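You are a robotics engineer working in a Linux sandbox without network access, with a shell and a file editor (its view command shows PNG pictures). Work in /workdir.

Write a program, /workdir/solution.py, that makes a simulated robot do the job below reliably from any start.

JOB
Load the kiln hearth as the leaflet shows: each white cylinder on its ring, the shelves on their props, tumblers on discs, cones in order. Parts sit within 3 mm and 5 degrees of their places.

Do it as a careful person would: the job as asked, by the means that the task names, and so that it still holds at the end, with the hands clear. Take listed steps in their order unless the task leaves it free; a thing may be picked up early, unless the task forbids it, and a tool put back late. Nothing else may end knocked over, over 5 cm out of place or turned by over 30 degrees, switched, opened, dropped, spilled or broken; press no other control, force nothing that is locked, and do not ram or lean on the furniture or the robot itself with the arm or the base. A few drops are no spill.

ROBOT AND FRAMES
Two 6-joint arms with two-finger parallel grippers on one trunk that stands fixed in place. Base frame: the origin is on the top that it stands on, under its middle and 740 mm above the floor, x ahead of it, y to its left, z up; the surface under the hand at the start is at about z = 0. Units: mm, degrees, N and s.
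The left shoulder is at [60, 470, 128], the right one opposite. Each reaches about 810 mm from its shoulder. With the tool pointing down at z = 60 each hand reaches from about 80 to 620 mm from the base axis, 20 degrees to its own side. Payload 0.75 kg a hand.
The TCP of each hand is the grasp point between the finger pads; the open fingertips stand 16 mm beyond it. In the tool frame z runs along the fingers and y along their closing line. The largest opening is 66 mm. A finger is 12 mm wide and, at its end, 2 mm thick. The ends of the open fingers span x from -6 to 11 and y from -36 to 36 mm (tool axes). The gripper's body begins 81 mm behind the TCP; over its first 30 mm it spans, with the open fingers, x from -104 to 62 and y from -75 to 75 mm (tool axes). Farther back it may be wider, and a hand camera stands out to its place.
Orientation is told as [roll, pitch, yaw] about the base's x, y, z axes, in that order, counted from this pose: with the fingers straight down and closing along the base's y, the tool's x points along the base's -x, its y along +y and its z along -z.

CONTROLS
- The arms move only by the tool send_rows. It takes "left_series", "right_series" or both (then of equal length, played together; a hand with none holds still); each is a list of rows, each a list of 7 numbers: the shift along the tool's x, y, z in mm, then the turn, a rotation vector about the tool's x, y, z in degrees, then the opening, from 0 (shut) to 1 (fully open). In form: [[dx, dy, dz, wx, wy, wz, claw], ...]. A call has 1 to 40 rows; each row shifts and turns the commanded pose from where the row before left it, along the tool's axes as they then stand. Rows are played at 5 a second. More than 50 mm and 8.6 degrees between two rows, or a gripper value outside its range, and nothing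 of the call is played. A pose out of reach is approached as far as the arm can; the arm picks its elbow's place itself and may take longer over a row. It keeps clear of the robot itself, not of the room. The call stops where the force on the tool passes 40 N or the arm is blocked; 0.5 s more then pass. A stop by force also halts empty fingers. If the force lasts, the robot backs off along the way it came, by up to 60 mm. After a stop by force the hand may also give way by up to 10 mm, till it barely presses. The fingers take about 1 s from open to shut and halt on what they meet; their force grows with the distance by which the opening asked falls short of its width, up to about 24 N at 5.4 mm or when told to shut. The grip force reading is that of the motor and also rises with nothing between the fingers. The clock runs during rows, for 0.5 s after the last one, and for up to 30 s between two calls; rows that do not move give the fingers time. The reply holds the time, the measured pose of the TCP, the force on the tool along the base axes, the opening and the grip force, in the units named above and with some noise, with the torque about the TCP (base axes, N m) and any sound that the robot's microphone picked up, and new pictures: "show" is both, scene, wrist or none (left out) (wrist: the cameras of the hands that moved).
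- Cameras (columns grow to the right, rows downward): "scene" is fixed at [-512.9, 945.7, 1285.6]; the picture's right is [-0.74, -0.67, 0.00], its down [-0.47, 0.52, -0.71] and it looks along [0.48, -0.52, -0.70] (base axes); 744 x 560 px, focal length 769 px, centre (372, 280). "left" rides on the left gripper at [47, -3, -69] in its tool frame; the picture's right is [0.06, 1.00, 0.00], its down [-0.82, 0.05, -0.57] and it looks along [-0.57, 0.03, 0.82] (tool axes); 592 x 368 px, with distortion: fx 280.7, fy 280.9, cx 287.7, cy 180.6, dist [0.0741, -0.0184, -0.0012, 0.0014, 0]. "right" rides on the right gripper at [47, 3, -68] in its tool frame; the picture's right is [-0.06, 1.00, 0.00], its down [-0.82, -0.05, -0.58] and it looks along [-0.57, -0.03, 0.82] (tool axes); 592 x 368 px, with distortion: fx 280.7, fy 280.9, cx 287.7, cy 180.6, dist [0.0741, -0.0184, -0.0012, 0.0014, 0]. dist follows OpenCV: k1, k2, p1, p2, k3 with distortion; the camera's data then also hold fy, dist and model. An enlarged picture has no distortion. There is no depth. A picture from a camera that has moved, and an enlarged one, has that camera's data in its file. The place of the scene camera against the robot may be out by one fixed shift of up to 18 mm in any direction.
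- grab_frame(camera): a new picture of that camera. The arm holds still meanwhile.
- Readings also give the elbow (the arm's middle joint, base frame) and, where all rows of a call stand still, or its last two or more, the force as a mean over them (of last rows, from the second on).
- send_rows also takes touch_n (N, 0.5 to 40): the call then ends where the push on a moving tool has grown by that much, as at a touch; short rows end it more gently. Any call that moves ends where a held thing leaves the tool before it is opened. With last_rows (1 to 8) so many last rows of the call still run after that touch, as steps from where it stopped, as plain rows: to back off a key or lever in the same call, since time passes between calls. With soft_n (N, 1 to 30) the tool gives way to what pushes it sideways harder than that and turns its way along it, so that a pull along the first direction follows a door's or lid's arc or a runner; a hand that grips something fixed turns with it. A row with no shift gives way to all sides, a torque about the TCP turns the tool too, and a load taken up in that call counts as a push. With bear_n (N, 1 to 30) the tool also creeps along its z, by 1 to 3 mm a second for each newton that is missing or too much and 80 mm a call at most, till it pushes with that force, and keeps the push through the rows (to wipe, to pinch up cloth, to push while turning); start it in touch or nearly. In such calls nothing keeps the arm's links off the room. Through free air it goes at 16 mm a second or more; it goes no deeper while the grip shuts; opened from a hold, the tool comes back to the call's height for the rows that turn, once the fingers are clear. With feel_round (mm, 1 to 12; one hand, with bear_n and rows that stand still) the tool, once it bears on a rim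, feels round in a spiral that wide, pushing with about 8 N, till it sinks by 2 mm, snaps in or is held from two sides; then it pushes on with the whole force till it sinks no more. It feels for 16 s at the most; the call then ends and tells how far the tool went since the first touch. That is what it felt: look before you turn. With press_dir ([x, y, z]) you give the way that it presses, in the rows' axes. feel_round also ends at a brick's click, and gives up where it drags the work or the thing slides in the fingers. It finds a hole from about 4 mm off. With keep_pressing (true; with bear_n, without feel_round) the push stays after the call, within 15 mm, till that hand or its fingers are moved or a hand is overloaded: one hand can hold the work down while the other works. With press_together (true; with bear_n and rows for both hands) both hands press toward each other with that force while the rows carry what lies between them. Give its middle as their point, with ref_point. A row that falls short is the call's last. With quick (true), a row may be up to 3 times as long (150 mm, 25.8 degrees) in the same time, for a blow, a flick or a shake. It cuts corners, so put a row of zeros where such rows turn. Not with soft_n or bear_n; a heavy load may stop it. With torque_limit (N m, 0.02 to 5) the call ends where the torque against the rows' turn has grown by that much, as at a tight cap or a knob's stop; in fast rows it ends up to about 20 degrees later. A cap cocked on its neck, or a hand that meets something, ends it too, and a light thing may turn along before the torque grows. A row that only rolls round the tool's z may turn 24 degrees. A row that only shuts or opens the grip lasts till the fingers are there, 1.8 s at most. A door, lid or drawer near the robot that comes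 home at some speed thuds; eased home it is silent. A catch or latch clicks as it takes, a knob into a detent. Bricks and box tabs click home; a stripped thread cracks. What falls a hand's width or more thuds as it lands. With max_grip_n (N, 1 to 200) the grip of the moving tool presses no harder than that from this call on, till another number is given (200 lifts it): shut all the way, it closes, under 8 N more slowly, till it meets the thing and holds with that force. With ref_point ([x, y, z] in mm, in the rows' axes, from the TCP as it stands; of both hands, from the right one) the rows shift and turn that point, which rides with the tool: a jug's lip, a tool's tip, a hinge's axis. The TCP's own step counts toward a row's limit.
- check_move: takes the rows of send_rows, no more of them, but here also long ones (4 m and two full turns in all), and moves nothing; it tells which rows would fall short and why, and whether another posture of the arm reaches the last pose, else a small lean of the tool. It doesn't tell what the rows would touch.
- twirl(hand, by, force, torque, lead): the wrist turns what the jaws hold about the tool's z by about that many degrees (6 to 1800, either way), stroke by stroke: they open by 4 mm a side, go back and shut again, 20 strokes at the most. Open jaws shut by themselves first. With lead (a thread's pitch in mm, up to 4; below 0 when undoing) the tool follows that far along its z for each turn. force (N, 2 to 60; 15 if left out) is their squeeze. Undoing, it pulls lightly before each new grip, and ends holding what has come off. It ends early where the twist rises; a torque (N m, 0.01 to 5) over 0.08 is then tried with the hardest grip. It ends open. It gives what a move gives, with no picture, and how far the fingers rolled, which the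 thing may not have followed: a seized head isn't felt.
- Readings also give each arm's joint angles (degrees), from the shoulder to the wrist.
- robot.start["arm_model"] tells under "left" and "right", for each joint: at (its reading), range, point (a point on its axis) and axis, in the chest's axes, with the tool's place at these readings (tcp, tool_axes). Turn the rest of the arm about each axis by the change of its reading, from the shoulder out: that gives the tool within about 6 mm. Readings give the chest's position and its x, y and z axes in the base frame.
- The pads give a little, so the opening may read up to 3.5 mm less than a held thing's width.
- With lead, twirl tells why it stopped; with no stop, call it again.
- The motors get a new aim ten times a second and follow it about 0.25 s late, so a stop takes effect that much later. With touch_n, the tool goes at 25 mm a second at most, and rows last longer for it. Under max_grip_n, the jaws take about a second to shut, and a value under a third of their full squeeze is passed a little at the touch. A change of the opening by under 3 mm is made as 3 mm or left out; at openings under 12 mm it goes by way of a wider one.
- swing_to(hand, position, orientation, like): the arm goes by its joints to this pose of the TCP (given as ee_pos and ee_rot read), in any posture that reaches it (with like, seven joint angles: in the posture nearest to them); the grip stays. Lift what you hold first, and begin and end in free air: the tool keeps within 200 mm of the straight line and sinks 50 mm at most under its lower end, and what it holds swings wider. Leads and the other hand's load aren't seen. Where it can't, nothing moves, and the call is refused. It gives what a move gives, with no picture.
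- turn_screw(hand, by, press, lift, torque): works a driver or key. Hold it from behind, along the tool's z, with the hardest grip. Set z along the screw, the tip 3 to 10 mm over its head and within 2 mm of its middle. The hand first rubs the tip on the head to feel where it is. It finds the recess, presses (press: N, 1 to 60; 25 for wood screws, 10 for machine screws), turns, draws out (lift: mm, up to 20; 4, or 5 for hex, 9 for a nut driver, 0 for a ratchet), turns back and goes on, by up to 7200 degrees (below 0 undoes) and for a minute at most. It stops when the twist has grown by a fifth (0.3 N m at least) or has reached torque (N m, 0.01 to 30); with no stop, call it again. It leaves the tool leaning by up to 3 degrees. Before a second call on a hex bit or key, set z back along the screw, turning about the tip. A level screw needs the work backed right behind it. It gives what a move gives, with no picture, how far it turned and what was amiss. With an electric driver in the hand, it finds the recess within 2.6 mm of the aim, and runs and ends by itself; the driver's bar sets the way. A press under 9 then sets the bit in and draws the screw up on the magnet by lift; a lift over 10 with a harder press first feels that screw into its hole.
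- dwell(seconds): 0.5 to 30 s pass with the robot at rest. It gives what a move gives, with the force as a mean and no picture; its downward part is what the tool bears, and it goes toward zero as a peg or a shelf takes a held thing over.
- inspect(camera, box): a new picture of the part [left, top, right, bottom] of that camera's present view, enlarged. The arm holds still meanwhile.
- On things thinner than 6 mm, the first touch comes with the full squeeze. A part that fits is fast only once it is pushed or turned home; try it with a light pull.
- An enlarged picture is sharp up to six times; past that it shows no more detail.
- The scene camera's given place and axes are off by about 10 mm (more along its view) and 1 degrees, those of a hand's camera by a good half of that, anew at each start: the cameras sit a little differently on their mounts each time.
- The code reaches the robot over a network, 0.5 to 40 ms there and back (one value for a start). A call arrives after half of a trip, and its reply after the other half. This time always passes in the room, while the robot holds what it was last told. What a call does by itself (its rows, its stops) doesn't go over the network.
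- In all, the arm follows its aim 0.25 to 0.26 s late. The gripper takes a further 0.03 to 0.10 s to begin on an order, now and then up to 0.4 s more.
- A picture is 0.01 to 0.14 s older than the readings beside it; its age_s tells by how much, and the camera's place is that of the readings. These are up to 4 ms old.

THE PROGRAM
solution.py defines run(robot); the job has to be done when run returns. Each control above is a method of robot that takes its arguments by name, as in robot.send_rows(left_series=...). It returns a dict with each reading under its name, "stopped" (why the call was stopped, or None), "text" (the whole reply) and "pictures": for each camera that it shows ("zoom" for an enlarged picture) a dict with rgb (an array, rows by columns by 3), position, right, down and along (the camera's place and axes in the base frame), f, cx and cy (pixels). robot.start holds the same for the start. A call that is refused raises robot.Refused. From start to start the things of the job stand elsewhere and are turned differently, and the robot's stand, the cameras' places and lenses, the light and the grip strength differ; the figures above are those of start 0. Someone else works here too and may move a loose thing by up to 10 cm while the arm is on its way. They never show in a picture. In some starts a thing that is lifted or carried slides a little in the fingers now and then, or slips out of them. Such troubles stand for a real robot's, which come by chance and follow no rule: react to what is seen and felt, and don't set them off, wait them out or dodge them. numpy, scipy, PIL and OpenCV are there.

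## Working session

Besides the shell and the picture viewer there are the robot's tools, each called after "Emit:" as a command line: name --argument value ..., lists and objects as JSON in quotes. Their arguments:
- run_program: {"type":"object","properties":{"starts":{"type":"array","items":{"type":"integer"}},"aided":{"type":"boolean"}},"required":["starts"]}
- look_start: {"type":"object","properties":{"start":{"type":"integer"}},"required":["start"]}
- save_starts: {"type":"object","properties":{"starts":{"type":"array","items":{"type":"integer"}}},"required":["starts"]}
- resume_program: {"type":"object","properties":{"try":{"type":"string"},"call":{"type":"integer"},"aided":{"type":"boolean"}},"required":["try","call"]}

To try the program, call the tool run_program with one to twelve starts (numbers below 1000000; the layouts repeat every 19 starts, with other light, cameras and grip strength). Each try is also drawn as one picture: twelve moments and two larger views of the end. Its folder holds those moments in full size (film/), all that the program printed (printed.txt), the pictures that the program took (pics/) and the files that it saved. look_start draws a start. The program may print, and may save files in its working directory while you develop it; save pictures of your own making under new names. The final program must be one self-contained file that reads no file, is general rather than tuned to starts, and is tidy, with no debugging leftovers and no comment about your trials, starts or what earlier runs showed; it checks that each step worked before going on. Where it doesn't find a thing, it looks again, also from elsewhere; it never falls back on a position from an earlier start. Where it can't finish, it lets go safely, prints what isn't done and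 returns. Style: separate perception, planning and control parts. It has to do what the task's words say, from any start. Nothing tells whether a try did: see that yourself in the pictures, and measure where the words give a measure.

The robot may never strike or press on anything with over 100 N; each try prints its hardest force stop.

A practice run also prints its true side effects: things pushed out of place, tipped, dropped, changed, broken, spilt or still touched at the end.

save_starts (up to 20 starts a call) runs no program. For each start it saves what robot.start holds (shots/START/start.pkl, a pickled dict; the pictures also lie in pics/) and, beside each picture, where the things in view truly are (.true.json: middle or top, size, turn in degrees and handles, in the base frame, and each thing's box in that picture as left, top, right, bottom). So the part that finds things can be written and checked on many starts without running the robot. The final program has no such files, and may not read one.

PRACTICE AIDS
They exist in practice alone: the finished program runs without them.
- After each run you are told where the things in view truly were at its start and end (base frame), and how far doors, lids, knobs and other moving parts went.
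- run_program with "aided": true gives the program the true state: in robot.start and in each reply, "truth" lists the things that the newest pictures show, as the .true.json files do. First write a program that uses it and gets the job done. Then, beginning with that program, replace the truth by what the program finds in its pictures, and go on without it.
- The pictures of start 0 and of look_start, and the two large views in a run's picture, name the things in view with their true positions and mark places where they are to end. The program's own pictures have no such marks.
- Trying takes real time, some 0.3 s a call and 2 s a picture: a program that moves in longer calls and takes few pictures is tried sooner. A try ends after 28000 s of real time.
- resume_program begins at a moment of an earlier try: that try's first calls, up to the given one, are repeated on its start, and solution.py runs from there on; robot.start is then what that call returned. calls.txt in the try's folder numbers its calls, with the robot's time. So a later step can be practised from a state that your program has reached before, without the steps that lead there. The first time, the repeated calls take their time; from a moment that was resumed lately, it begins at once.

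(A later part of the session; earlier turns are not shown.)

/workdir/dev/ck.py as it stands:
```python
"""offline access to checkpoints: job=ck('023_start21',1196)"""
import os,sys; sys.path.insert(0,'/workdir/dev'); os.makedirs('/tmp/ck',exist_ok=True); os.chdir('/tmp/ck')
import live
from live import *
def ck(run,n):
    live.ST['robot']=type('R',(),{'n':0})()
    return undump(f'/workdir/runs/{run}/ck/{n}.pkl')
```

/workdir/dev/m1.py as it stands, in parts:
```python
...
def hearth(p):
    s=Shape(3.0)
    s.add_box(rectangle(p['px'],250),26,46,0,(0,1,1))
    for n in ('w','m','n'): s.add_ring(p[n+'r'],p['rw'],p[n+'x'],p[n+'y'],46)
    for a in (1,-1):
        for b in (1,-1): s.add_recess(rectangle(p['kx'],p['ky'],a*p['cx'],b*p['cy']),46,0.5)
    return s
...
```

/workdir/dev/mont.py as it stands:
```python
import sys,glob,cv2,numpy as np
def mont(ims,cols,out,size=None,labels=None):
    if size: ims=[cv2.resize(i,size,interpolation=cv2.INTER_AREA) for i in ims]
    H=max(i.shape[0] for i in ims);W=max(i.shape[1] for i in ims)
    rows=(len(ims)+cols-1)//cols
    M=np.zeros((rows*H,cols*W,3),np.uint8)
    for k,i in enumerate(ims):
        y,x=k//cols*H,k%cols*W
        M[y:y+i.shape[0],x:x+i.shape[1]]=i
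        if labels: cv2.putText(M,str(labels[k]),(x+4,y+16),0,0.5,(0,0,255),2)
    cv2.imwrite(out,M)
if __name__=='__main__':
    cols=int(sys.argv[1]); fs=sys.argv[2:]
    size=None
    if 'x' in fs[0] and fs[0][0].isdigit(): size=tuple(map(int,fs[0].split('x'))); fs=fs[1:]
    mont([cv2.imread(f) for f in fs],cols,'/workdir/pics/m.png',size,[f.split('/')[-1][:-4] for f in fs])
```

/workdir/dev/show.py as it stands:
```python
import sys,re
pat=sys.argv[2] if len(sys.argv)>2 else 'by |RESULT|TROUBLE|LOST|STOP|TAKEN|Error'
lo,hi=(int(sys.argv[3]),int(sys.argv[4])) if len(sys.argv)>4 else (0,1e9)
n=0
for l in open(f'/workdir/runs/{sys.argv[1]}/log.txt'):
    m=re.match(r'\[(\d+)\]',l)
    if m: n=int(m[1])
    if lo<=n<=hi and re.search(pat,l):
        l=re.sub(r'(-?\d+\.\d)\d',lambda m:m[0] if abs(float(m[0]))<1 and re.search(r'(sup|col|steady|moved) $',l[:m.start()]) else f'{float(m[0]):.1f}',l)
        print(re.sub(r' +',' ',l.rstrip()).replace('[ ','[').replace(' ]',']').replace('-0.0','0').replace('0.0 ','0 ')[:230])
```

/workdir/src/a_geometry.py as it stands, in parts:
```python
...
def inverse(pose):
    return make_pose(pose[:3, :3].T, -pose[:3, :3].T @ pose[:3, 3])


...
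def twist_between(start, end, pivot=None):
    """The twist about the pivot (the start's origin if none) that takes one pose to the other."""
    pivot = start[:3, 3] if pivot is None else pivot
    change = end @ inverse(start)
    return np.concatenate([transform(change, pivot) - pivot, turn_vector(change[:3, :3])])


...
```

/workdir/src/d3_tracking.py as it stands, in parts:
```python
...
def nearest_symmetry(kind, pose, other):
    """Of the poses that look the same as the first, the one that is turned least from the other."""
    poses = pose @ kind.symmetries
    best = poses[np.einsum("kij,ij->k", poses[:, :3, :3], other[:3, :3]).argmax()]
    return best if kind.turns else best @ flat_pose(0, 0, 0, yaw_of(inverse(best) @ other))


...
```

```bash
cd /workdir; cat > /tmp/pl.py <<'E'
import sys; sys.path.insert(0,'/workdir/dev')
from ck import *
import glob
for run in sys.argv[1:]:
    ns=sorted(int(f.split('/')[-1][:-4]) for f in glob.glob(f'/workdir/runs/{run}/ck/*.pkl'))
    print(run)
    for n in ns:
        j=ck(run,n); w=j.world; s=PLAN[13]
        if s in w.loaded:
            t=twist_between(s.pose,inverse(w.hearth.pose)@w.loaded[s].pose)
            cs=[twist_between(c.pose,nearest_symmetry(c.kind,inverse(w.hearth.pose)@w.loaded[c].pose,c.pose))[:2] for c in PLAN[15:] if c in w.loaded]
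            print(' ',n,t[[0,1,5]].round(1),*[c.round(1) for c in cs])
E
python /tmp/pl.py 028_start57 028_start62 028_start69 028_start58 027_start39 027_start40 2>&1 | head -80; for r in 028_start57 028_start62 028_start69 027_start39 027_start40; do grep -h "check" runs/$r/log.txt | tail -18 | awk '{printf "%s %s %s| ", $3,$4,$5}'; echo; done
```

```text
028_start57
  850 [ 0.1  0.  -0.1]
  891 [ 0.1  0.  -0.1]
  957 [ 0.4 -0.9 -0.4] [ 1.  -0.6]
  1003 [ 0.2 -0.6 -0.9] [ 1.  -0.6]
  1043 [ 0.5 -0.2 -1. ] [ 1.  -0.6] [-0.   0.4]
  1085 [ 0.2 -0.1 -2. ] [ 1.  -0.6] [-0.   0.4]
028_start62
  859 [-0.1 -0.3  0.1]
  904 [-0.1 -0.3  0.1]
  951 [-0.3 -0.8  0.3] [-0.3 -0.3]
  997 [-0.4 -0.9 -0.4] [-0.3 -0.3]
  1034 [-0.4 -1.  -0.4] [-0.3 -0.3] [-0.3 -1.9]
  1049 [-0.4 -1.  -0.4] [-0.3 -0.3] [-0.3 -1.9]
  1061 [-0.4 -1.  -0.4] [-0.3 -0.3] [-0.3 -1.9]
  1079 [-0.4 -1.  -0.4] [-0.3 -0.3] [-0.3 -1.9]
  1106 [-0.4 -1.  -0.4] [-0.3 -0.3] [-0.3 -1.9]
028_start69
  710 [-0.2  0.5  0. ]
  748 [-0.2  0.5  0. ]
  775 [-0.2  0.5  0. ]
  820 [-0.6  0.1 -0.6] [-0.7  0.2]
  865 [-0.7  0.9 -0.2] [-0.7  0.2] [-0.4  1.2]
  911 [-0.5  1.5 -1.2] [-0.7  0.2] [-0.4  1.2]
028_start58
  816 [ 0.1 -1.   0.1]
  871 [ 0.1 -1.   0.1]
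  904 [ 0.1 -1.   0.1]
  947 [ 0.4 -1.1  0.6] [-0.6  0.4]
  987 [ 0.3 -2.   0.3] [-0.6  0.4] [ 0.8 -1.2]
  1027 [ 0.1 -2.1  1.3] [-0.6  0.4] [ 0.8 -1.2]
  1066 [ 2.2 -2.9  0.1] [-0.6  0.4] [ 0.8 -1.2]
  1103 [ 2.2 -2.9  0.4] [-0.6  0.4] [ 0.8 -1.2]
  1139 [ 2.2 -2.9  0.2] [-0.6  0.4] [ 0.8 -1.2]
  1175 [ 2.1 -2.9  0. ] [-0.6  0.4] [ 0.8 -1.2]
  1213 [ 2.1 -3.2  0.2] [-0.6  0.4] [ 0.8 -1.2]
  1251 [ 1.9 -4.3  0.6] [-0.6  0.4] [ 0.8 -1.2]
  1289 [ 2.3 -4.3 -0.3] [-0.6  0.4] [ 0.8 -1.2]
  1329 [ 2.3 -4.3 -0.2] [-0.6  0.4] [ 0.8 -1.2]
  1367 [ 2.2 -4.1  0.2] [-0.6  0.4] [ 0.8 -1.2]
  1409 [ 1.9 -3.1  0.8] [-0.6  0.4] [ 0.8 -1.2]
  1448 [ 1.9 -3.6  1.1] [-0.6  0.4] [ 0.8 -1.2]
  1792 [-0.3 -0.5 -0. ]
  1836 [-0.4 -0.7 -0. ] [-0.3 -1.1]
  1944 [-0.4 -0.7 -0. ] [-0.3 -1.1]
  1988 [-0.4 -1.1 -0.2] [-0.3 -1.1] [-0.2 -0.5]
027_start39
  733 [-0.2  0.3 -0.1]
  753 [-0.2  0.3 -0.1]
  810 [-0.2  0.3 -0.1]
  840 [-0.2  0.3 -0.1]
  915 [-1.3  1.   1. ] [-2.1  0.4]
  955 [-1.7  1.5  0.2] [-2.1  0.4] [-1.7  0.3]
027_start40
  959 [ 1.   1.1 -0.1]
  997 [ 1.   1.1 -0.1]
  1054 [ 0.2  1.1 -0. ] [-0.6  0.7]
  1103 [0.3 1.3 0.4] [-0.6  0.7] [0.5 1.6]
narrow cylinder 0.25| wide cylinder 0.20| medium cylinder 0.25| rear right prop| front right prop| rear left prop| front left prop| rear shelf 0.64| front shelf 0.47| left disc 0.42| right disc 0.39| green tumbler 0.49| blue tumbler 0.25| plaque 0.87 sup| tile 0.37 sup| yellow cone 0.94| pink cone 0.58| purple cone 0.52| 
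narrow cylinder 0.92| wide cylinder 0.17| medium cylinder 1.72| rear right prop| front right prop| rear left prop| front left prop| rear shelf 0.38| front shelf 0.12| left disc 0.59| right disc 0.32| green tumbler 0.42| blue tumbler 0.42| plaque 0.92 sup| tile 0.62 sup| yellow cone 0.32| pink cone 0.50| purple cone 0.44| 
narrow cylinder 0.39| wide cylinder 0.12| medium cylinder 0.27| rear right prop| front right prop| rear left prop| front left prop| rear shelf 0.25| front shelf 0.17| left disc 0.26| right disc 0.22| green tumbler 0.46| blue tumbler 0.37| plaque 0.52 sup| tile 0.27 sup| yellow cone 0.31| pink cone 0.49| purple cone 0.31| 
narrow cylinder 2.9| wide cylinder 0.5| medium cylinder 1.5| rear right prop| front right prop| rear left prop| front left prop| rear shelf 0.9| front shelf 0.9| left disc 0.4| right disc 0.6| green tumbler 0.8| blue tumbler 0.2| plaque 2.2 mm| tile 1.9 mm| yellow cone 0.9| pink cone 1.0| purple cone 1.1| 
narrow cylinder 2.7| wide cylinder 0.3| medium cylinder 1.3| rear right prop| front right prop| rear left prop| front left prop| rear shelf 0.2| front shelf 0.9| left disc 0.6| right disc 0.8| green tumbler 0.3| blue tumbler 0.3| plaque 2.5 mm| tile 1.6 mm| yellow cone 1.6| pink cone 0.2| purple cone 0.4| 
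```

```bash
cd /workdir; cat src/f1_arm.py src/g1_cell.py src/g2_survey.py
```

```text
# ======================================================================================================
# Control: one arm
# ======================================================================================================

class Trouble(Exception):
    """A step did not go as planned."""


class Lost(Trouble):
    """A part is not where it should be; it is likely near a spot."""

    def __init__(self, message, near):
        super().__init__(message)
        self.near = near


class Shifted(Trouble):
    """The hearth is not where it should be."""


def read_tool(reply, hand):
    rotation = Rotation.from_euler("xyz", reply[f"{hand}_ee_rot"], degrees=True).as_matrix()
    return make_pose(rotation @ np.diag([-1.0, 1.0, -1.0]), reply[f"{hand}_ee_pos"])


def rows_between(start, end):
    """Shifts and turns, along the tool's axes and within a row's limits, that lead from one pose to another."""
    twist = twist_between(start, end)
    count = int(max(np.linalg.norm(twist[:3]) / 48, np.linalg.norm(twist[3:]) / 8.3)) + 1
    poses = [blend(start, end, i / count) for i in range(count + 1)]
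    steps = [inverse(a) @ b for a, b in zip(poses, poses[1:])]
    return [[*step[:3, 3].tolist(), *turn_vector(step[:3, :3]).tolist()] for step in steps]


class Arm:
    """An arm's readings and motions.

    Each joint sags under its command and stops short of it by its friction. So the command leads by the sag
    and, while the joint is to turn, by the friction's band. Both are learnt from every free motion.
    """

    BAND = np.array([0.1, 0.9, 0.4, 0.07, 0.1, 0.1])
    NEGLIGIBLE = np.array([0.05, 0.08, 0.12, 0.08, 0.08, 0.2])

    def __init__(self, robot, hand):
        self.robot, self.hand, self.side = robot, hand, SIDES[hand]
        self.command = read_tool(robot.start, hand)
        mount, drawn = inverse(self.command) @ camera_pose(robot.start["pictures"][hand]), CAMERA_PLACE * [1, self.side, 1]
        if np.linalg.norm(mount[:3, 3] - drawn) < 3:   # the difference is only the reading's error
            mount[:3, 3] = drawn
        self.model = ArmModel(self.side, mount)
        self.sag, self.band = np.array([0, -1.0, -0.35, 0, -0.1, 0]), self.BAND
        self.asked_opening, self.bias = WIDEST, np.zeros(6)
        self.note(robot.start)

    def note_camera(self, picture):
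        """The camera's pose is the finer reading; the tool's readings are made to agree with it."""
        tool = camera_pose(picture) @ inverse(self.model.given_mount)
        self.joints, self.bias = solve_joints(self.side, tool), twist_between(read_tool(self.reply, self.hand), tool)

    def note(self, reply):
        tool = read_tool(reply, self.hand)
        self.joints = solve_joints(self.side, motion(self.bias, tool[:3, 3]) @ tool)
        self.opening = reply[f"{self.hand}_finger_gap"]
        self.force = np.array(reply[f"{self.hand}_wrist_force"])
        self.reply = reply

    @property
    def tool(self):
        return self.model.tool(self.joints)

    @property
    def holding(self):
        return self.asked_opening == 0 and self.opening > 1.5

    def bodies(self):
        return arm_bodies(self.model.frames(self.joints), self.opening)

    def send(self, rows, **options):
        """Play rows; after a stop the command is where the tool stands."""
        for first in range(0, len(rows), 40):
            series = [[*row, self.asked_opening / WIDEST] for row in rows[first:first + 40]]
            reply = self.robot.send_rows(**{f"{self.hand}_series": series}, show="none", **options)
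            self.note(reply)
            if reply["stopped"] or "short" in reply["text"]:
                self.command = read_tool(reply, self.hand)
                log("STOP", reply["text"])  # dev
                raise Trouble(f"the {self.hand} arm stopped: {reply['stopped'] or 'a row fell short'}")

    def play(self, waypoints, free=True):
        """Lead the joints through the waypoints, one for each row, and leave them at rest within their bands."""
        trail = np.vstack([[self.joints] * 3, waypoints])
        ways = np.clip((trail[3:] - trail[:-3]) / self.NEGLIGIBLE, -1, 1) ** 3
        leads = np.vstack([ways, ways[-1], np.zeros(6)]) * self.band + self.sag
        rows = []
        for command in link_frames(self.side, np.vstack([waypoints, [waypoints[-1]] * 2]) + leads)[:, 6]:
            rows += rows_between(self.command, command)
            self.command = command
        self.send(rows)
        trace(self, trail, ways, free)  # dev
        if free:
            short, far = waypoints[-1] - self.joints, np.abs(trail[-1] - trail[0]).max() > 12
            self.sag = self.sag + (0.9 if far else 0.45) * np.abs(ways[-1]) * short
            self.band = np.clip(self.band + (not far) * 0.15 * ways[-1] * short, 0.5 * self.BAND, 1.6 * self.BAND)

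    def follow(self, path, stride=40.0, free=True):
        """Go along a path of joint angles."""
        self.play(paced(self.side, np.vstack([self.joints, path]), stride), free)

    def glide(self, tool, stride=8.0, free=True):
        """Go in a straight line to a pose of the tool."""
        path = self.model.joints(straight_line(self.tool, tool))
        if np.isnan(path).any():
            raise Trouble(f"the {self.hand} arm can't reach that far")
        self.follow(path[1:], stride, free)

    def back_off(self, shift):
        """Go by a shift, or by as much of it as can be reached."""
        path = self.model.joints(straight_line(self.tool, shifted(self.tool, shift)))[1:]
        path = path[np.cumsum(np.isnan(path[:, 0])) == 0]
        if len(path):
            self.follow(path, 10.0, free=False)

    def settle(self, tool, within=0.6):
        """Bring the tool, which is already near, precisely to a pose."""
        for _ in range(7):
            miss = twist_between(self.tool, tool)
            if np.linalg.norm(miss * [1, 1, 0.7, 0.8, 0.8, 0.8]) < within:
                break
            self.glide(tool, 5.0)
            within *= 1.12
        log(f"   settled after {_}", twist_between(tool, self.tool))  # dev

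    def anchor(self):
        """Give the arm a command that is known exactly, where it stands."""
        position, orientation = (list(self.reply[f"{self.hand}_ee_{name}"]) for name in ("pos", "rot"))
        self.command = read_tool(self.reply, self.hand)
        self.note(self.robot.swing_to(hand=self.hand, position=position, orientation=orientation,
                                      like=list(self.reply[f"{self.hand}_joint angles"])))

    def set_fingers(self, opening, force=FIRM):
        """Open or shut the fingers while the arm holds still."""
        self.asked_opening = float(np.clip(opening, 0, WIDEST))
        self.send([[0.0] * 6] * 3, max_grip_n=float(force))


# ======================================================================================================
# Control: both arms among the things on the table
# ======================================================================================================

class Cell:
    def __init__(self, robot):
        self.world = World()
        self.arms = [Arm(robot, hand) for hand in SIDES]
        self.cameras = {arm: WristCamera(robot, arm) for arm in self.arms}
        self.scene = SceneCamera(robot, self.arms)

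    def obstacles(self, arm, *without):
        others = [body for other in self.arms if other is not arm for body in other.bodies()]
        return [GROUND, *self.world.bodies(*without), *others]

    def go(self, arm, goal, held=None):
        """Take an arm, and the part that it holds, round everything known to a posture."""
        load = held and Body(held.shape, inverse(arm.tool) @ held.pose)
        opening = max(arm.opening, arm.asked_opening)
        route = plan_route(arm.model, arm.joints, goal, opening, self.obstacles(arm, held), load)
        if route is None:
            raise Trouble(f"the {arm.hand} arm has no free way")
        try:
            arm.follow(route, 28.0 if held else 42.0)
        finally:
            if held:
                held.pose = arm.tool @ load.pose

    def park(self, arm):
        """Fold an arm away, where it hides the least from the scene camera."""
        middle = WORKTOP[0] if self.world.hearth is None else self.world.hearth.position[:2]
        posture = parking_posture(arm.model, self.obstacles(arm), self.scene.pose[:3, 3], middle)
        if travel(arm.joints, posture) > 8:
            self.go(arm, posture)

    def make_way(self, arm):
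        for other in self.arms:
            if other is not arm and travel(other.joints, PARKS).min() > 8:
                self.park(other)


# ======================================================================================================
# Control: moving the cameras to calibrate them and to find the things
# ======================================================================================================

SURVEY_ROUNDS = [[(200, 480), (200, 250), (500, 250), (520, 480)],
                 [(330, 600), (90, 330), (130, 100), (370, 60), (350, 350), (620, 330), (620, 600)],
                 [(180, 560), (60, 220), (240, 150), (260, 400), (440, 200), (450, 450), (650, 450)]]


class Surveyor:
    def __init__(self, cell):
        self.cell, self.world = cell, cell.world
        self.random, self.searches = np.random.default_rng(0), 0

    def sight_from_scene(self):
        """Find the hearth with the scene camera; while the arms hide it, they are parked in other ways."""
        cell = self.cell
        for posture in [None, *PARKS]:
            for arm in cell.arms:
                with contextlib.suppress(Trouble):
                    cell.park(arm) if posture is None else cell.go(arm, posture)
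            pose, support = find_hearth(cell.scene.tiles(1)[0])
            hearth = Body(HEARTH, pose)
            sighting = support > 0.3 and sight_hearth(cell.scene.view(hearth.corners, 1.3), hearth)
            if sighting:
                return flat_pose(*pose[:2, 3], 0, yaw_of(pose)), sighting
        raise Trouble("the hearth was not found")

    def sight_from_arm(self, arm, sightings):
        """Look at the hearth from many postures, and refine the arms' models with each look."""
        cell, hearth, seen = self.cell, self.world.hearth, sightings[arm]
        for count in (10, 6, 6):
            target = hearth.position + Z * HEARTH_TOP
            for posture in calibration_postures(arm.model, target, arm.joints, cell.obstacles(arm), count, self.random):
                with contextlib.suppress(Trouble):
                    cell.go(arm, posture)
                sighting = sight_hearth(cell.cameras[arm].view(hearth.corners, 1.1 if len(seen) > 2 else 1.7), hearth)
                if sighting:
                    sighting.joints = arm.joints
                    seen.append(sighting)
                    models, hearth.pose = calibrate([a.model for a in sightings], list(sightings.values()), hearth.pose)
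                    for each, model in zip(sightings, models):
                        each.model = model
            log(arm.hand, "sightings", len(seen), np.array([np.linalg.norm(twist_between(arm.model.camera(s.joints), hearth.pose @ s.camera, hearth.position)[:3]) for s in seen]))  # dev
            if len(seen) >= 8:
                return cell.park(arm)
        raise Trouble(f"the {arm.hand} hand's camera does not see the hearth")

    def calibrate(self):
        """Calibrate the arms and the cameras on the hearth; anew if the hearth was moved meanwhile."""
        cell = self.cell
        for arm in cell.arms:
            arm.anchor()
        pose, sighting = self.sight_from_scene()
        for _ in range(3):
            self.world.hearth, before = Body(HEARTH, pose), sighting
            sightings = {arm: [] for arm in cell.arms}
            with contextlib.suppress(Trouble):
                for arm in cell.arms:
                    self.sight_from_arm(arm, sightings)
            pose, sighting = self.sight_from_scene()
            moved = twist_between(inverse(before.camera), inverse(sighting.camera))
            log("hearth in scene moved", moved)  # dev
            if min(map(len, sightings.values())) >= 8 and np.linalg.norm(moved[:2]) < 2 and np.linalg.norm(moved[3:]) < 1:
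                cell.scene.pose = place_scene_camera(cell.scene, sighting, self.world.hearth)
                return
        raise Trouble("the cameras could not be calibrated")

    def look_from_above(self, arm, target, distance, shuffle, slants=(10, 25, 35)):
        """Views of a spot from a near posture; or, with some shuffle (degrees), from one that is less near."""
        cell = self.cell
        postures = viewpoints(arm.model, target, (distance,), slants)
        ways = travel(arm.joints, postures) + self.random.uniform(0, shuffle, len(postures))
        postures = postures[np.argsort(ways)[:80]]
        postures = postures[arm_clearance(arm.model, postures, WIDEST, cell.obstacles(arm)) >= 40]
        cell.make_way(arm)
        for posture in postures[:20:7]:
            with contextlib.suppress(Trouble):
                arm.asked_opening = WIDEST
                cell.go(arm, posture)
                return cell.cameras[arm].tiles(2)
        return []

    def scene_views(self, centres, half):
        box = block((-half, -half, 0), (half, half, 70)).corners
        return [self.cell.scene.view(box + [x, y, 0], 1.0) for x, y in centres]

    def survey_views(self, spots, shuffle):
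        """For each camera, views of the whole worktop."""
        cell, views = self.cell, {}
        for arm in cell.arms:
            views[cell.cameras[arm]] = [view for x, y in spots
                                        for view in self.look_from_above(arm, np.array([x, y * arm.side, 20.0]), 380, shuffle)]
            cell.park(arm)
        views[cell.scene] = self.scene_views(itertools.product((140, 370, 600), np.arange(-2, 3) * 250), 120)
        return views

    def find_missing(self, views, grid):
        world = self.world
        found = find_parts(views, world.missing, grid, world.supports, world.bodies()) if world.missing else []
        for c in found: log(f"  found {c.part.kind.name} {c.part.position} tilt {angle_between(c.part.pose[:3, 2], Z):.0f} sup {c.fit.support:.2f} col {c.colour:.2f}")  # dev
        world.parts += [part(candidate.part.kind, seated(candidate.part)) for candidate in found]

    def survey(self):
        """Find the table, the fixtures, the parts and whatever else lies about."""
        world, by_camera = self.world, self.survey_views(SURVEY_ROUNDS[0], 0)
        for camera, views in by_camera.items():
            camera.neutral = balance_colours(views)
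        views = sum(by_camera.values(), [])
        wanted = [(BOARDS[1], 280 * Y), (BOARDS[-1], -280 * Y), (LEAFLET, 160 * X), (TABLETOP, -20 * X)]
        found = find_fixtures(views, [(shape, world.hearth.position + offset) for shape, offset in wanted], world.hearth)
        log("fixtures", *[f"{b.position[:2]} {yaw_of(b.pose):.1f} {f.support:.2f};" for b, f in found], "hearth", world.hearth.position)  # dev
        *world.boards, leaflet, world.table = [body for body, _ in found]
        world.fixtures = [leaflet]
        self.find_missing(views, level_grid(*WORKTOP, GRID))
        world.clutter = find_clutter(views, world.bodies(), world.table)
        world.fixtures.append(Body(WALLS, world.table.pose))

    def search(self, near):
        """Look for the missing parts round a spot, from two sides."""
        cell = self.cell
        arm = min(cell.arms, key=lambda each: np.linalg.norm(each.tool[:3, 3] - near))
        views = [view for shuffle in (0, 150) for view in self.look_from_above(arm, near * [1, 1, 0] + 30 * Z, 340, shuffle)]
        cell.park(arm)
        views += self.scene_views(rectangle(160, 160, *near[:2]), 90)
        self.find_missing(views, level_grid(near[:2], 170, 170, GRID))

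    def search_everywhere(self, rounds):
        """While parts are missing, look over the whole worktop again, each time from elsewhere."""
        for _ in range(rounds):
            if self.world.missing:
                self.searches += 1
                views = self.survey_views(SURVEY_ROUNDS[self.searches % len(SURVEY_ROUNDS)], 60 * (self.searches // 2))
                self.find_missing(sum(views.values(), []), level_grid(*WORKTOP, GRID))

    def views_of_load(self, shuffle):
        """Slanting views from both hands, lined up with the hearth and its load."""
        world, views = self.world, []
        middle = np.mean([body.position for body in world.load], axis=0)
        for arm in self.cell.arms:
            own = self.look_from_above(arm, middle, 300, shuffle, (40, 50))
            fit = line_up(own, world.load, middle, (3, 3, 3, 1, 1, 1), 5.0, world.bodies(*world.load))
            log(f"  review {arm.hand} {len(own)} sup {fit.support:.2f}", twist_between(np.eye(4), fit.shift, middle))  # dev
            views += own
            self.cell.park(arm)
        return views

    def follow_hearth(self):
        """Find the hearth anew; its load has gone along with it."""
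        world, cell = self.world, self.cell
        for arm in cell.arms:
            cell.park(arm)
        pose, _ = find_hearth(cell.scene.tiles(1)[0])
        shift = flat_pose(*pose[:2, 3], 0, yaw_of(pose)) @ inverse(world.hearth.pose)
        views, pivot = [cell.scene.view(transform(shift, world.hearth.corners), 1.6)], world.hearth.position
        fits = [register(views, world.load, pivot, (150, 150, 0.1, 0.02, 0.02, 30), reach, start=start)
                for start, reach in ((shift, 4.0), (np.eye(4), 4.0), (np.eye(4), 20.0))]
        shift = max(fits, key=lambda fit: fit.merit).shift
        for body in world.load:
            body.pose = shift @ body.pose

    def review(self):
        """Look the load over. A part that two looks show to be out of place no longer counts as loaded."""
        world, faults = self.world, list(self.world.loaded)
        for shuffle in (0, 120):
            if faults:
                views = self.views_of_load(shuffle)
                snap("review", views, world.load)  # dev
                faults = [slot for slot in faults if out_of_place(views, world, slot)]
        for slot in faults:
            log("FAULT", slot.name)  # dev
            world.forget(world.loaded[slot])
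        if faults:
            self.search(world.hearth.position)
```

```bash
cd /workdir; for r in 028_start57 028_start62 028_start69 027_start39 027_start40; do grep -h "check\|review" runs/$r/log.txt | tail -20 | sed 's/^\[[0-9]*\] *//; s/check //; s/cylinder/cyl/; s/ sup//' | tr '\n' '|'; echo; echo; done; python dev/show.py 028_start58 '.' 1448 1490 | cut -c1-200 | grep -v "settled\|plaque\|afar"
```

```text
review left 4 0.63 [ 0.12  0.21  0.22 -0.23  0.24 -0.24]|review right 4 0.59 [ 0.06  0.4   0.19  0.01  0.31 -0.07]|narrow cyl 0.25 0.48/40|wide cyl 0.20 0.67/32|medium cyl 0.25 0.66/46|rear right prop 0.13 0.92/56|front right prop 0.23 0.84/50|rear left prop 0.25 0.96/31|front left prop 0.24 0.87/99|rear shelf 0.64 0.77/316|front shelf 0.47 0.73/286|left disc 0.42 0.77/117|right disc 0.39 0.77/113|green tumbler 0.49 0.73/214|blue tumbler 0.25 0.77/229|plaque 0.87 0.79/356|tile 0.37 0.67/176|yellow cone 0.94 0.67/147|pink cone 0.58 0.71/128|purple cone 0.52 0.73/144|

review left 4 0.63 [-0.06 -0.13  0.19 -0.17  0.22 -0.06]|review right 4 0.49 [ 0.61  1.43 -1.04 -0.42  0.85  0.07]|narrow cyl 0.92 0.59/17|wide cyl 0.17 0.66/59|medium cyl 1.72 0.53/27|rear right prop 0.07 0.90/21|front right prop 0.27 0.78/91|rear left prop 0.24 0.82/71|front left prop 0.14 0.67/81|rear shelf 0.38 0.68/366|front shelf 0.12 0.62/330|left disc 0.59 0.76/125|right disc 0.32 0.75/126|green tumbler 0.42 0.67/227|blue tumbler 0.42 0.80/230|plaque 0.92 0.67/319|tile 0.62 0.56/252|yellow cone 0.32 0.66/147|pink cone 0.50 0.65/144|purple cone 0.44 0.68/155|

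review left 4 0.68 [ 0.13  0.15 -0.29 -0.17  0.17 -0.22]|review right 4 0.69 [-0.01  0.04  0.21 -0.07  0.14 -0.08]|narrow cyl 0.39 0.78/24|wide cyl 0.12 0.68/39|medium cyl 0.27 0.72/39|rear right prop 0.23 0.90/63|front right prop 0.25 0.74/83|rear left prop 0.19 0.85/84|front left prop 0.34 0.79/68|rear shelf 0.25 0.76/381|front shelf 0.17 0.69/377|left disc 0.26 0.86/127|right disc 0.22 0.84/125|green tumbler 0.46 0.80/187|blue tumbler 0.37 0.76/176|plaque 0.52 0.78/368|tile 0.27 0.69/241|yellow cone 0.31 0.73/145|pink cone 0.49 0.79/154|purple cone 0.31 0.82/168|

review left 4 0.66 [-0.1   0.54  0.84 -0.2  -0.39  0.22]|review right 4 0.56 [-0.89 -1.08  1.42 -0.16 -0.28 -0.05]|narrow cyl 2.9 mm 6.0 deg 0.72/15|wide cyl 0.5 mm 0.0 deg 0.67/59|medium cyl 1.5 mm 2.4 deg 0.80/34|rear right prop 0.6 mm 0.5 deg 0.53/16|front right prop 0.4 mm 0.2 deg 0.65/94|rear left prop 1.0 mm 0.4 deg 0.78/53|front left prop 0.3 mm 0.1 deg 0.74/98|rear shelf 0.9 mm 0.1 deg 0.76/375|front shelf 0.9 mm 0.0 deg 0.54/294|left disc 0.4 mm 0.0 deg 0.72/128|right disc 0.6 mm 0.0 deg 0.82/127|green tumbler 0.8 mm 0.0 deg 0.78/230|blue tumbler 0.2 mm 0.0 deg 0.83/230|plaque 2.2 mm 0.9 deg 0.67/362|tile 1.9 mm 0.9 deg 0.55/193|yellow cone 0.9 mm 0.7 deg 0.70/86|pink cone 1.0 mm 0.5 deg 0.80/109|purple cone 1.1 mm 0.5 deg 0.85/149|

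review left 4 0.68 [ 0.35 -0.27 -0.06 -0.15 -0.03 -0.02]|review right 4 0.64 [ 0.33  0.07 -0.26  0.09 -0.04  0.1 ]|narrow cyl 2.7 mm 0.0 deg 0.50/33|wide cyl 0.3 mm 0.0 deg 0.70/53|medium cyl 1.3 mm 0.0 deg 0.49/41|rear right prop 0.5 mm 0.1 deg 0.86/59|front right prop 0.8 mm 0.4 deg 0.66/60|rear left prop 0.5 mm 0.4 deg 0.88/38|front left prop 1.2 mm 0.3 deg 0.87/92|rear shelf 0.2 mm 0.1 deg 0.81/370|front shelf 0.9 mm 0.3 deg 0.69/318|left disc 0.6 mm 0.0 deg 0.78/124|right disc 0.8 mm 0.0 deg 0.81/128|green tumbler 0.3 mm 0.0 deg 0.79/144|blue tumbler 0.3 mm 0.0 deg 0.79/229|plaque 2.5 mm 0.3 deg 0.76/372|tile 1.6 mm 0.2 deg 0.63/234|yellow cone 1.6 mm 0.4 deg 0.72/146|pink cone 0.2 mm 0.8 deg 0.73/139|purple cone 0.4 mm 0.8 deg 0.80/163|

[1448] drift [0.5 1.3 -0.5 -0.5 0.3 0.1] sup 0.59 ev 286 scene [0.1 0.6 -0.1] 0.6/974
[1448] sight [0.4 0.2 1.5 0. -0.1 -0.3] sup 0.81 ev 121
[1448] RESULT purple cone 4.6 mm 0.2 deg
[1448] CHECKPOINT t=1480 cpu=136 mem=517
[1448] purple cone: purple cone at [254.5 -109.7 161.] by right tilt 10 skew 0 cost 1.2 final True to [254.1 -109.7 160.5]
[1450] sight [-0.8 0.2 -0. 0 0 -1.3] sup 0.75 ev 46
[1452] sight [0.8 -0.8 0 0 0 3.8] sup 0.70 ev 43
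[1455] sight [1.0 1.5 3.8 -5.8 1.1 4.0] sup 0.90 ev 59
[1459] at grasp [0 -0.3 -0.1 0 0 -0.1]
[1460] gap 8.9 of 9.8 [0.1 0 -0.1 0.1 -0.1 0.1]
[1461] closed [0 -0.1 0.1 -0.2 0 0.6] sup 0.77 ev 27
[1463] held steady 0.68/29 moved 0.81/40 [1.4 -0.2 0.9 -0.7 5.2 4.5] TAKEN
[1466] drift [0.9 1.8 -1.4 0.3 -0.1 -0.2] sup 0.55 ev 111 scene [-0.2 1.5 0.5] 0.6/828
[1466] held steady 0.81/40 moved 0.91/42 [-0.5 0.4 1.1 -0.1 0.3 -3.8]
[1470] drift [0.3 1.0 2.0 -0.8 0.2 -0.2] sup 0.67 ev 103 scene [-0.1 0.9 0.1] 0.6/913
[1470] held steady 0.27/13 moved 0.86/45 [-0.1 1.0 1.1 0.1 0.1 -5.1] TAKEN
[1474] drift [-0.1 0 -0.2 -0.2 0 -0.1] sup 0.57 ev 102 scene [0 0.8 0] 0.6/909
[1474] held steady 0.72/33 moved 0.90/42 [-0.1 -0.2 -0.2 0.1 0 0.6] TAKEN
[1478] lowered [-0.1 -0.3 11.8] [-0.2 0.5 0.6 0.1 0.1 0.1] [1.3 0.8 3.1]
[1481] drift [0.3 -0.1 -0.2 0 0 -0.1] sup 0.56 ev 88 scene [0.1 0.4 -0.2] 0.6/883
[1481] held steady 0.70/26 moved 0.85/32 [0.2 0 -0.5 0.1 0.7 -0.1]
[1481] at goal [0.7 2.5 1.9 0.8 0 -0.1]
[1486] drift [0.9 0.6 -0.7 -0.4 0.8 0.] sup 0.59 ev 272 scene [0 0.6 -0.1] 0.6/970
[1486] sight [-1.2 -0.8 0 0 -0.1 -1.9] sup 0.33 ev 46
[1486] TROUBLE the purple cone is not where it should be
[1487] LOST the purple cone is not where it should be
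```

```bash
cd /workdir; ls runs/028_start58/snap | grep "^148[16].*jpg" ; python dev/mont.py 3 runs/028_start58/snap/1481_held0.jpg runs/028_start58/snap/1481_drift*.jpg runs/028_start58/snap/1486_sight*.jpg; python dev/show.py 028_start58 'plaque' 1448 1490; python dev/show.py 028_start58 'found|FAULT|NOTE|check|TROUBLE|LOST' 1486 2105 | cut -c1-150 | grep -v "check .* 0\.[0-5]"
```

```text
1481_drift0.jpg
1481_drift1.jpg
1481_held0.jpg
1486_drift0.jpg
1486_drift1.jpg
1486_sight0.jpg
1486_sight1.jpg
[1448] plaque [0.3 0.2 0 -0. 0. -0.6] 0.8/125
[1466] plaque [-0.2 0.4 0 -0. 0. 0.7] 0.7/77
[1470] plaque [0 0.1 0 0. 0. 0] 0.7/45
[1474] plaque [0. 0 0 0. 0. 0.0] 0.8/47
[1481] plaque [0 0 -0. 0. -0. 0.1] 0.8/39
[1486] plaque [0 0 0. 0. -0. 0.2] 0.7/110
[1486] TROUBLE the purple cone is not where it should be
[1487] LOST the purple cone is not where it should be
[1646] found purple cone [280.7 -157.9 129.7] tilt 92 sup 0.62 col 0.68
[1658] check medium cylinder 1.1 sup 0.61/20
[1658] check plaque 1.8 sup 0.66/362
[1658] check tile 0.8 sup 0.62/221
[1658] check yellow cone 0.8 sup 0.72/112
[1670] check plaque 1.7 sup 0.60/404
[1670] FAULT plaque
[1670] FAULT pink cone
[1685] found pink cone [262.9 -82.4 152.9] tilt 0 sup 0.84 col 0.56
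[1685] found plaque [192.4 -156.5 34.9] tilt 103 sup 0.51 col 0.69
[1743] NOTE no transfer
[1758] found plaque [257.1 -71.4 133.] tilt 0 sup 0.77 col 0.78
[1841] TROUBLE the purple cone is no longer where it was
[1842] LOST the purple cone is no longer where it was
[1944] found purple cone [273.1 -150.5 132.3] tilt 91 sup 0.56 col 0.61
[1990] TROUBLE the purple cone is not where it should be
[1991] LOST the purple cone is not where it should be
[2093] found purple cone [258.1 -124.6 159.5] tilt 6 sup 0.75 col 0.71
[2105] check tile 0.6 sup 0.71/173
[2105] check plaque 0.6 sup 0.68/339
 checkpoint(self) # dev
 File "/workdir/dev/live.py", line 39, in checkpoint
```

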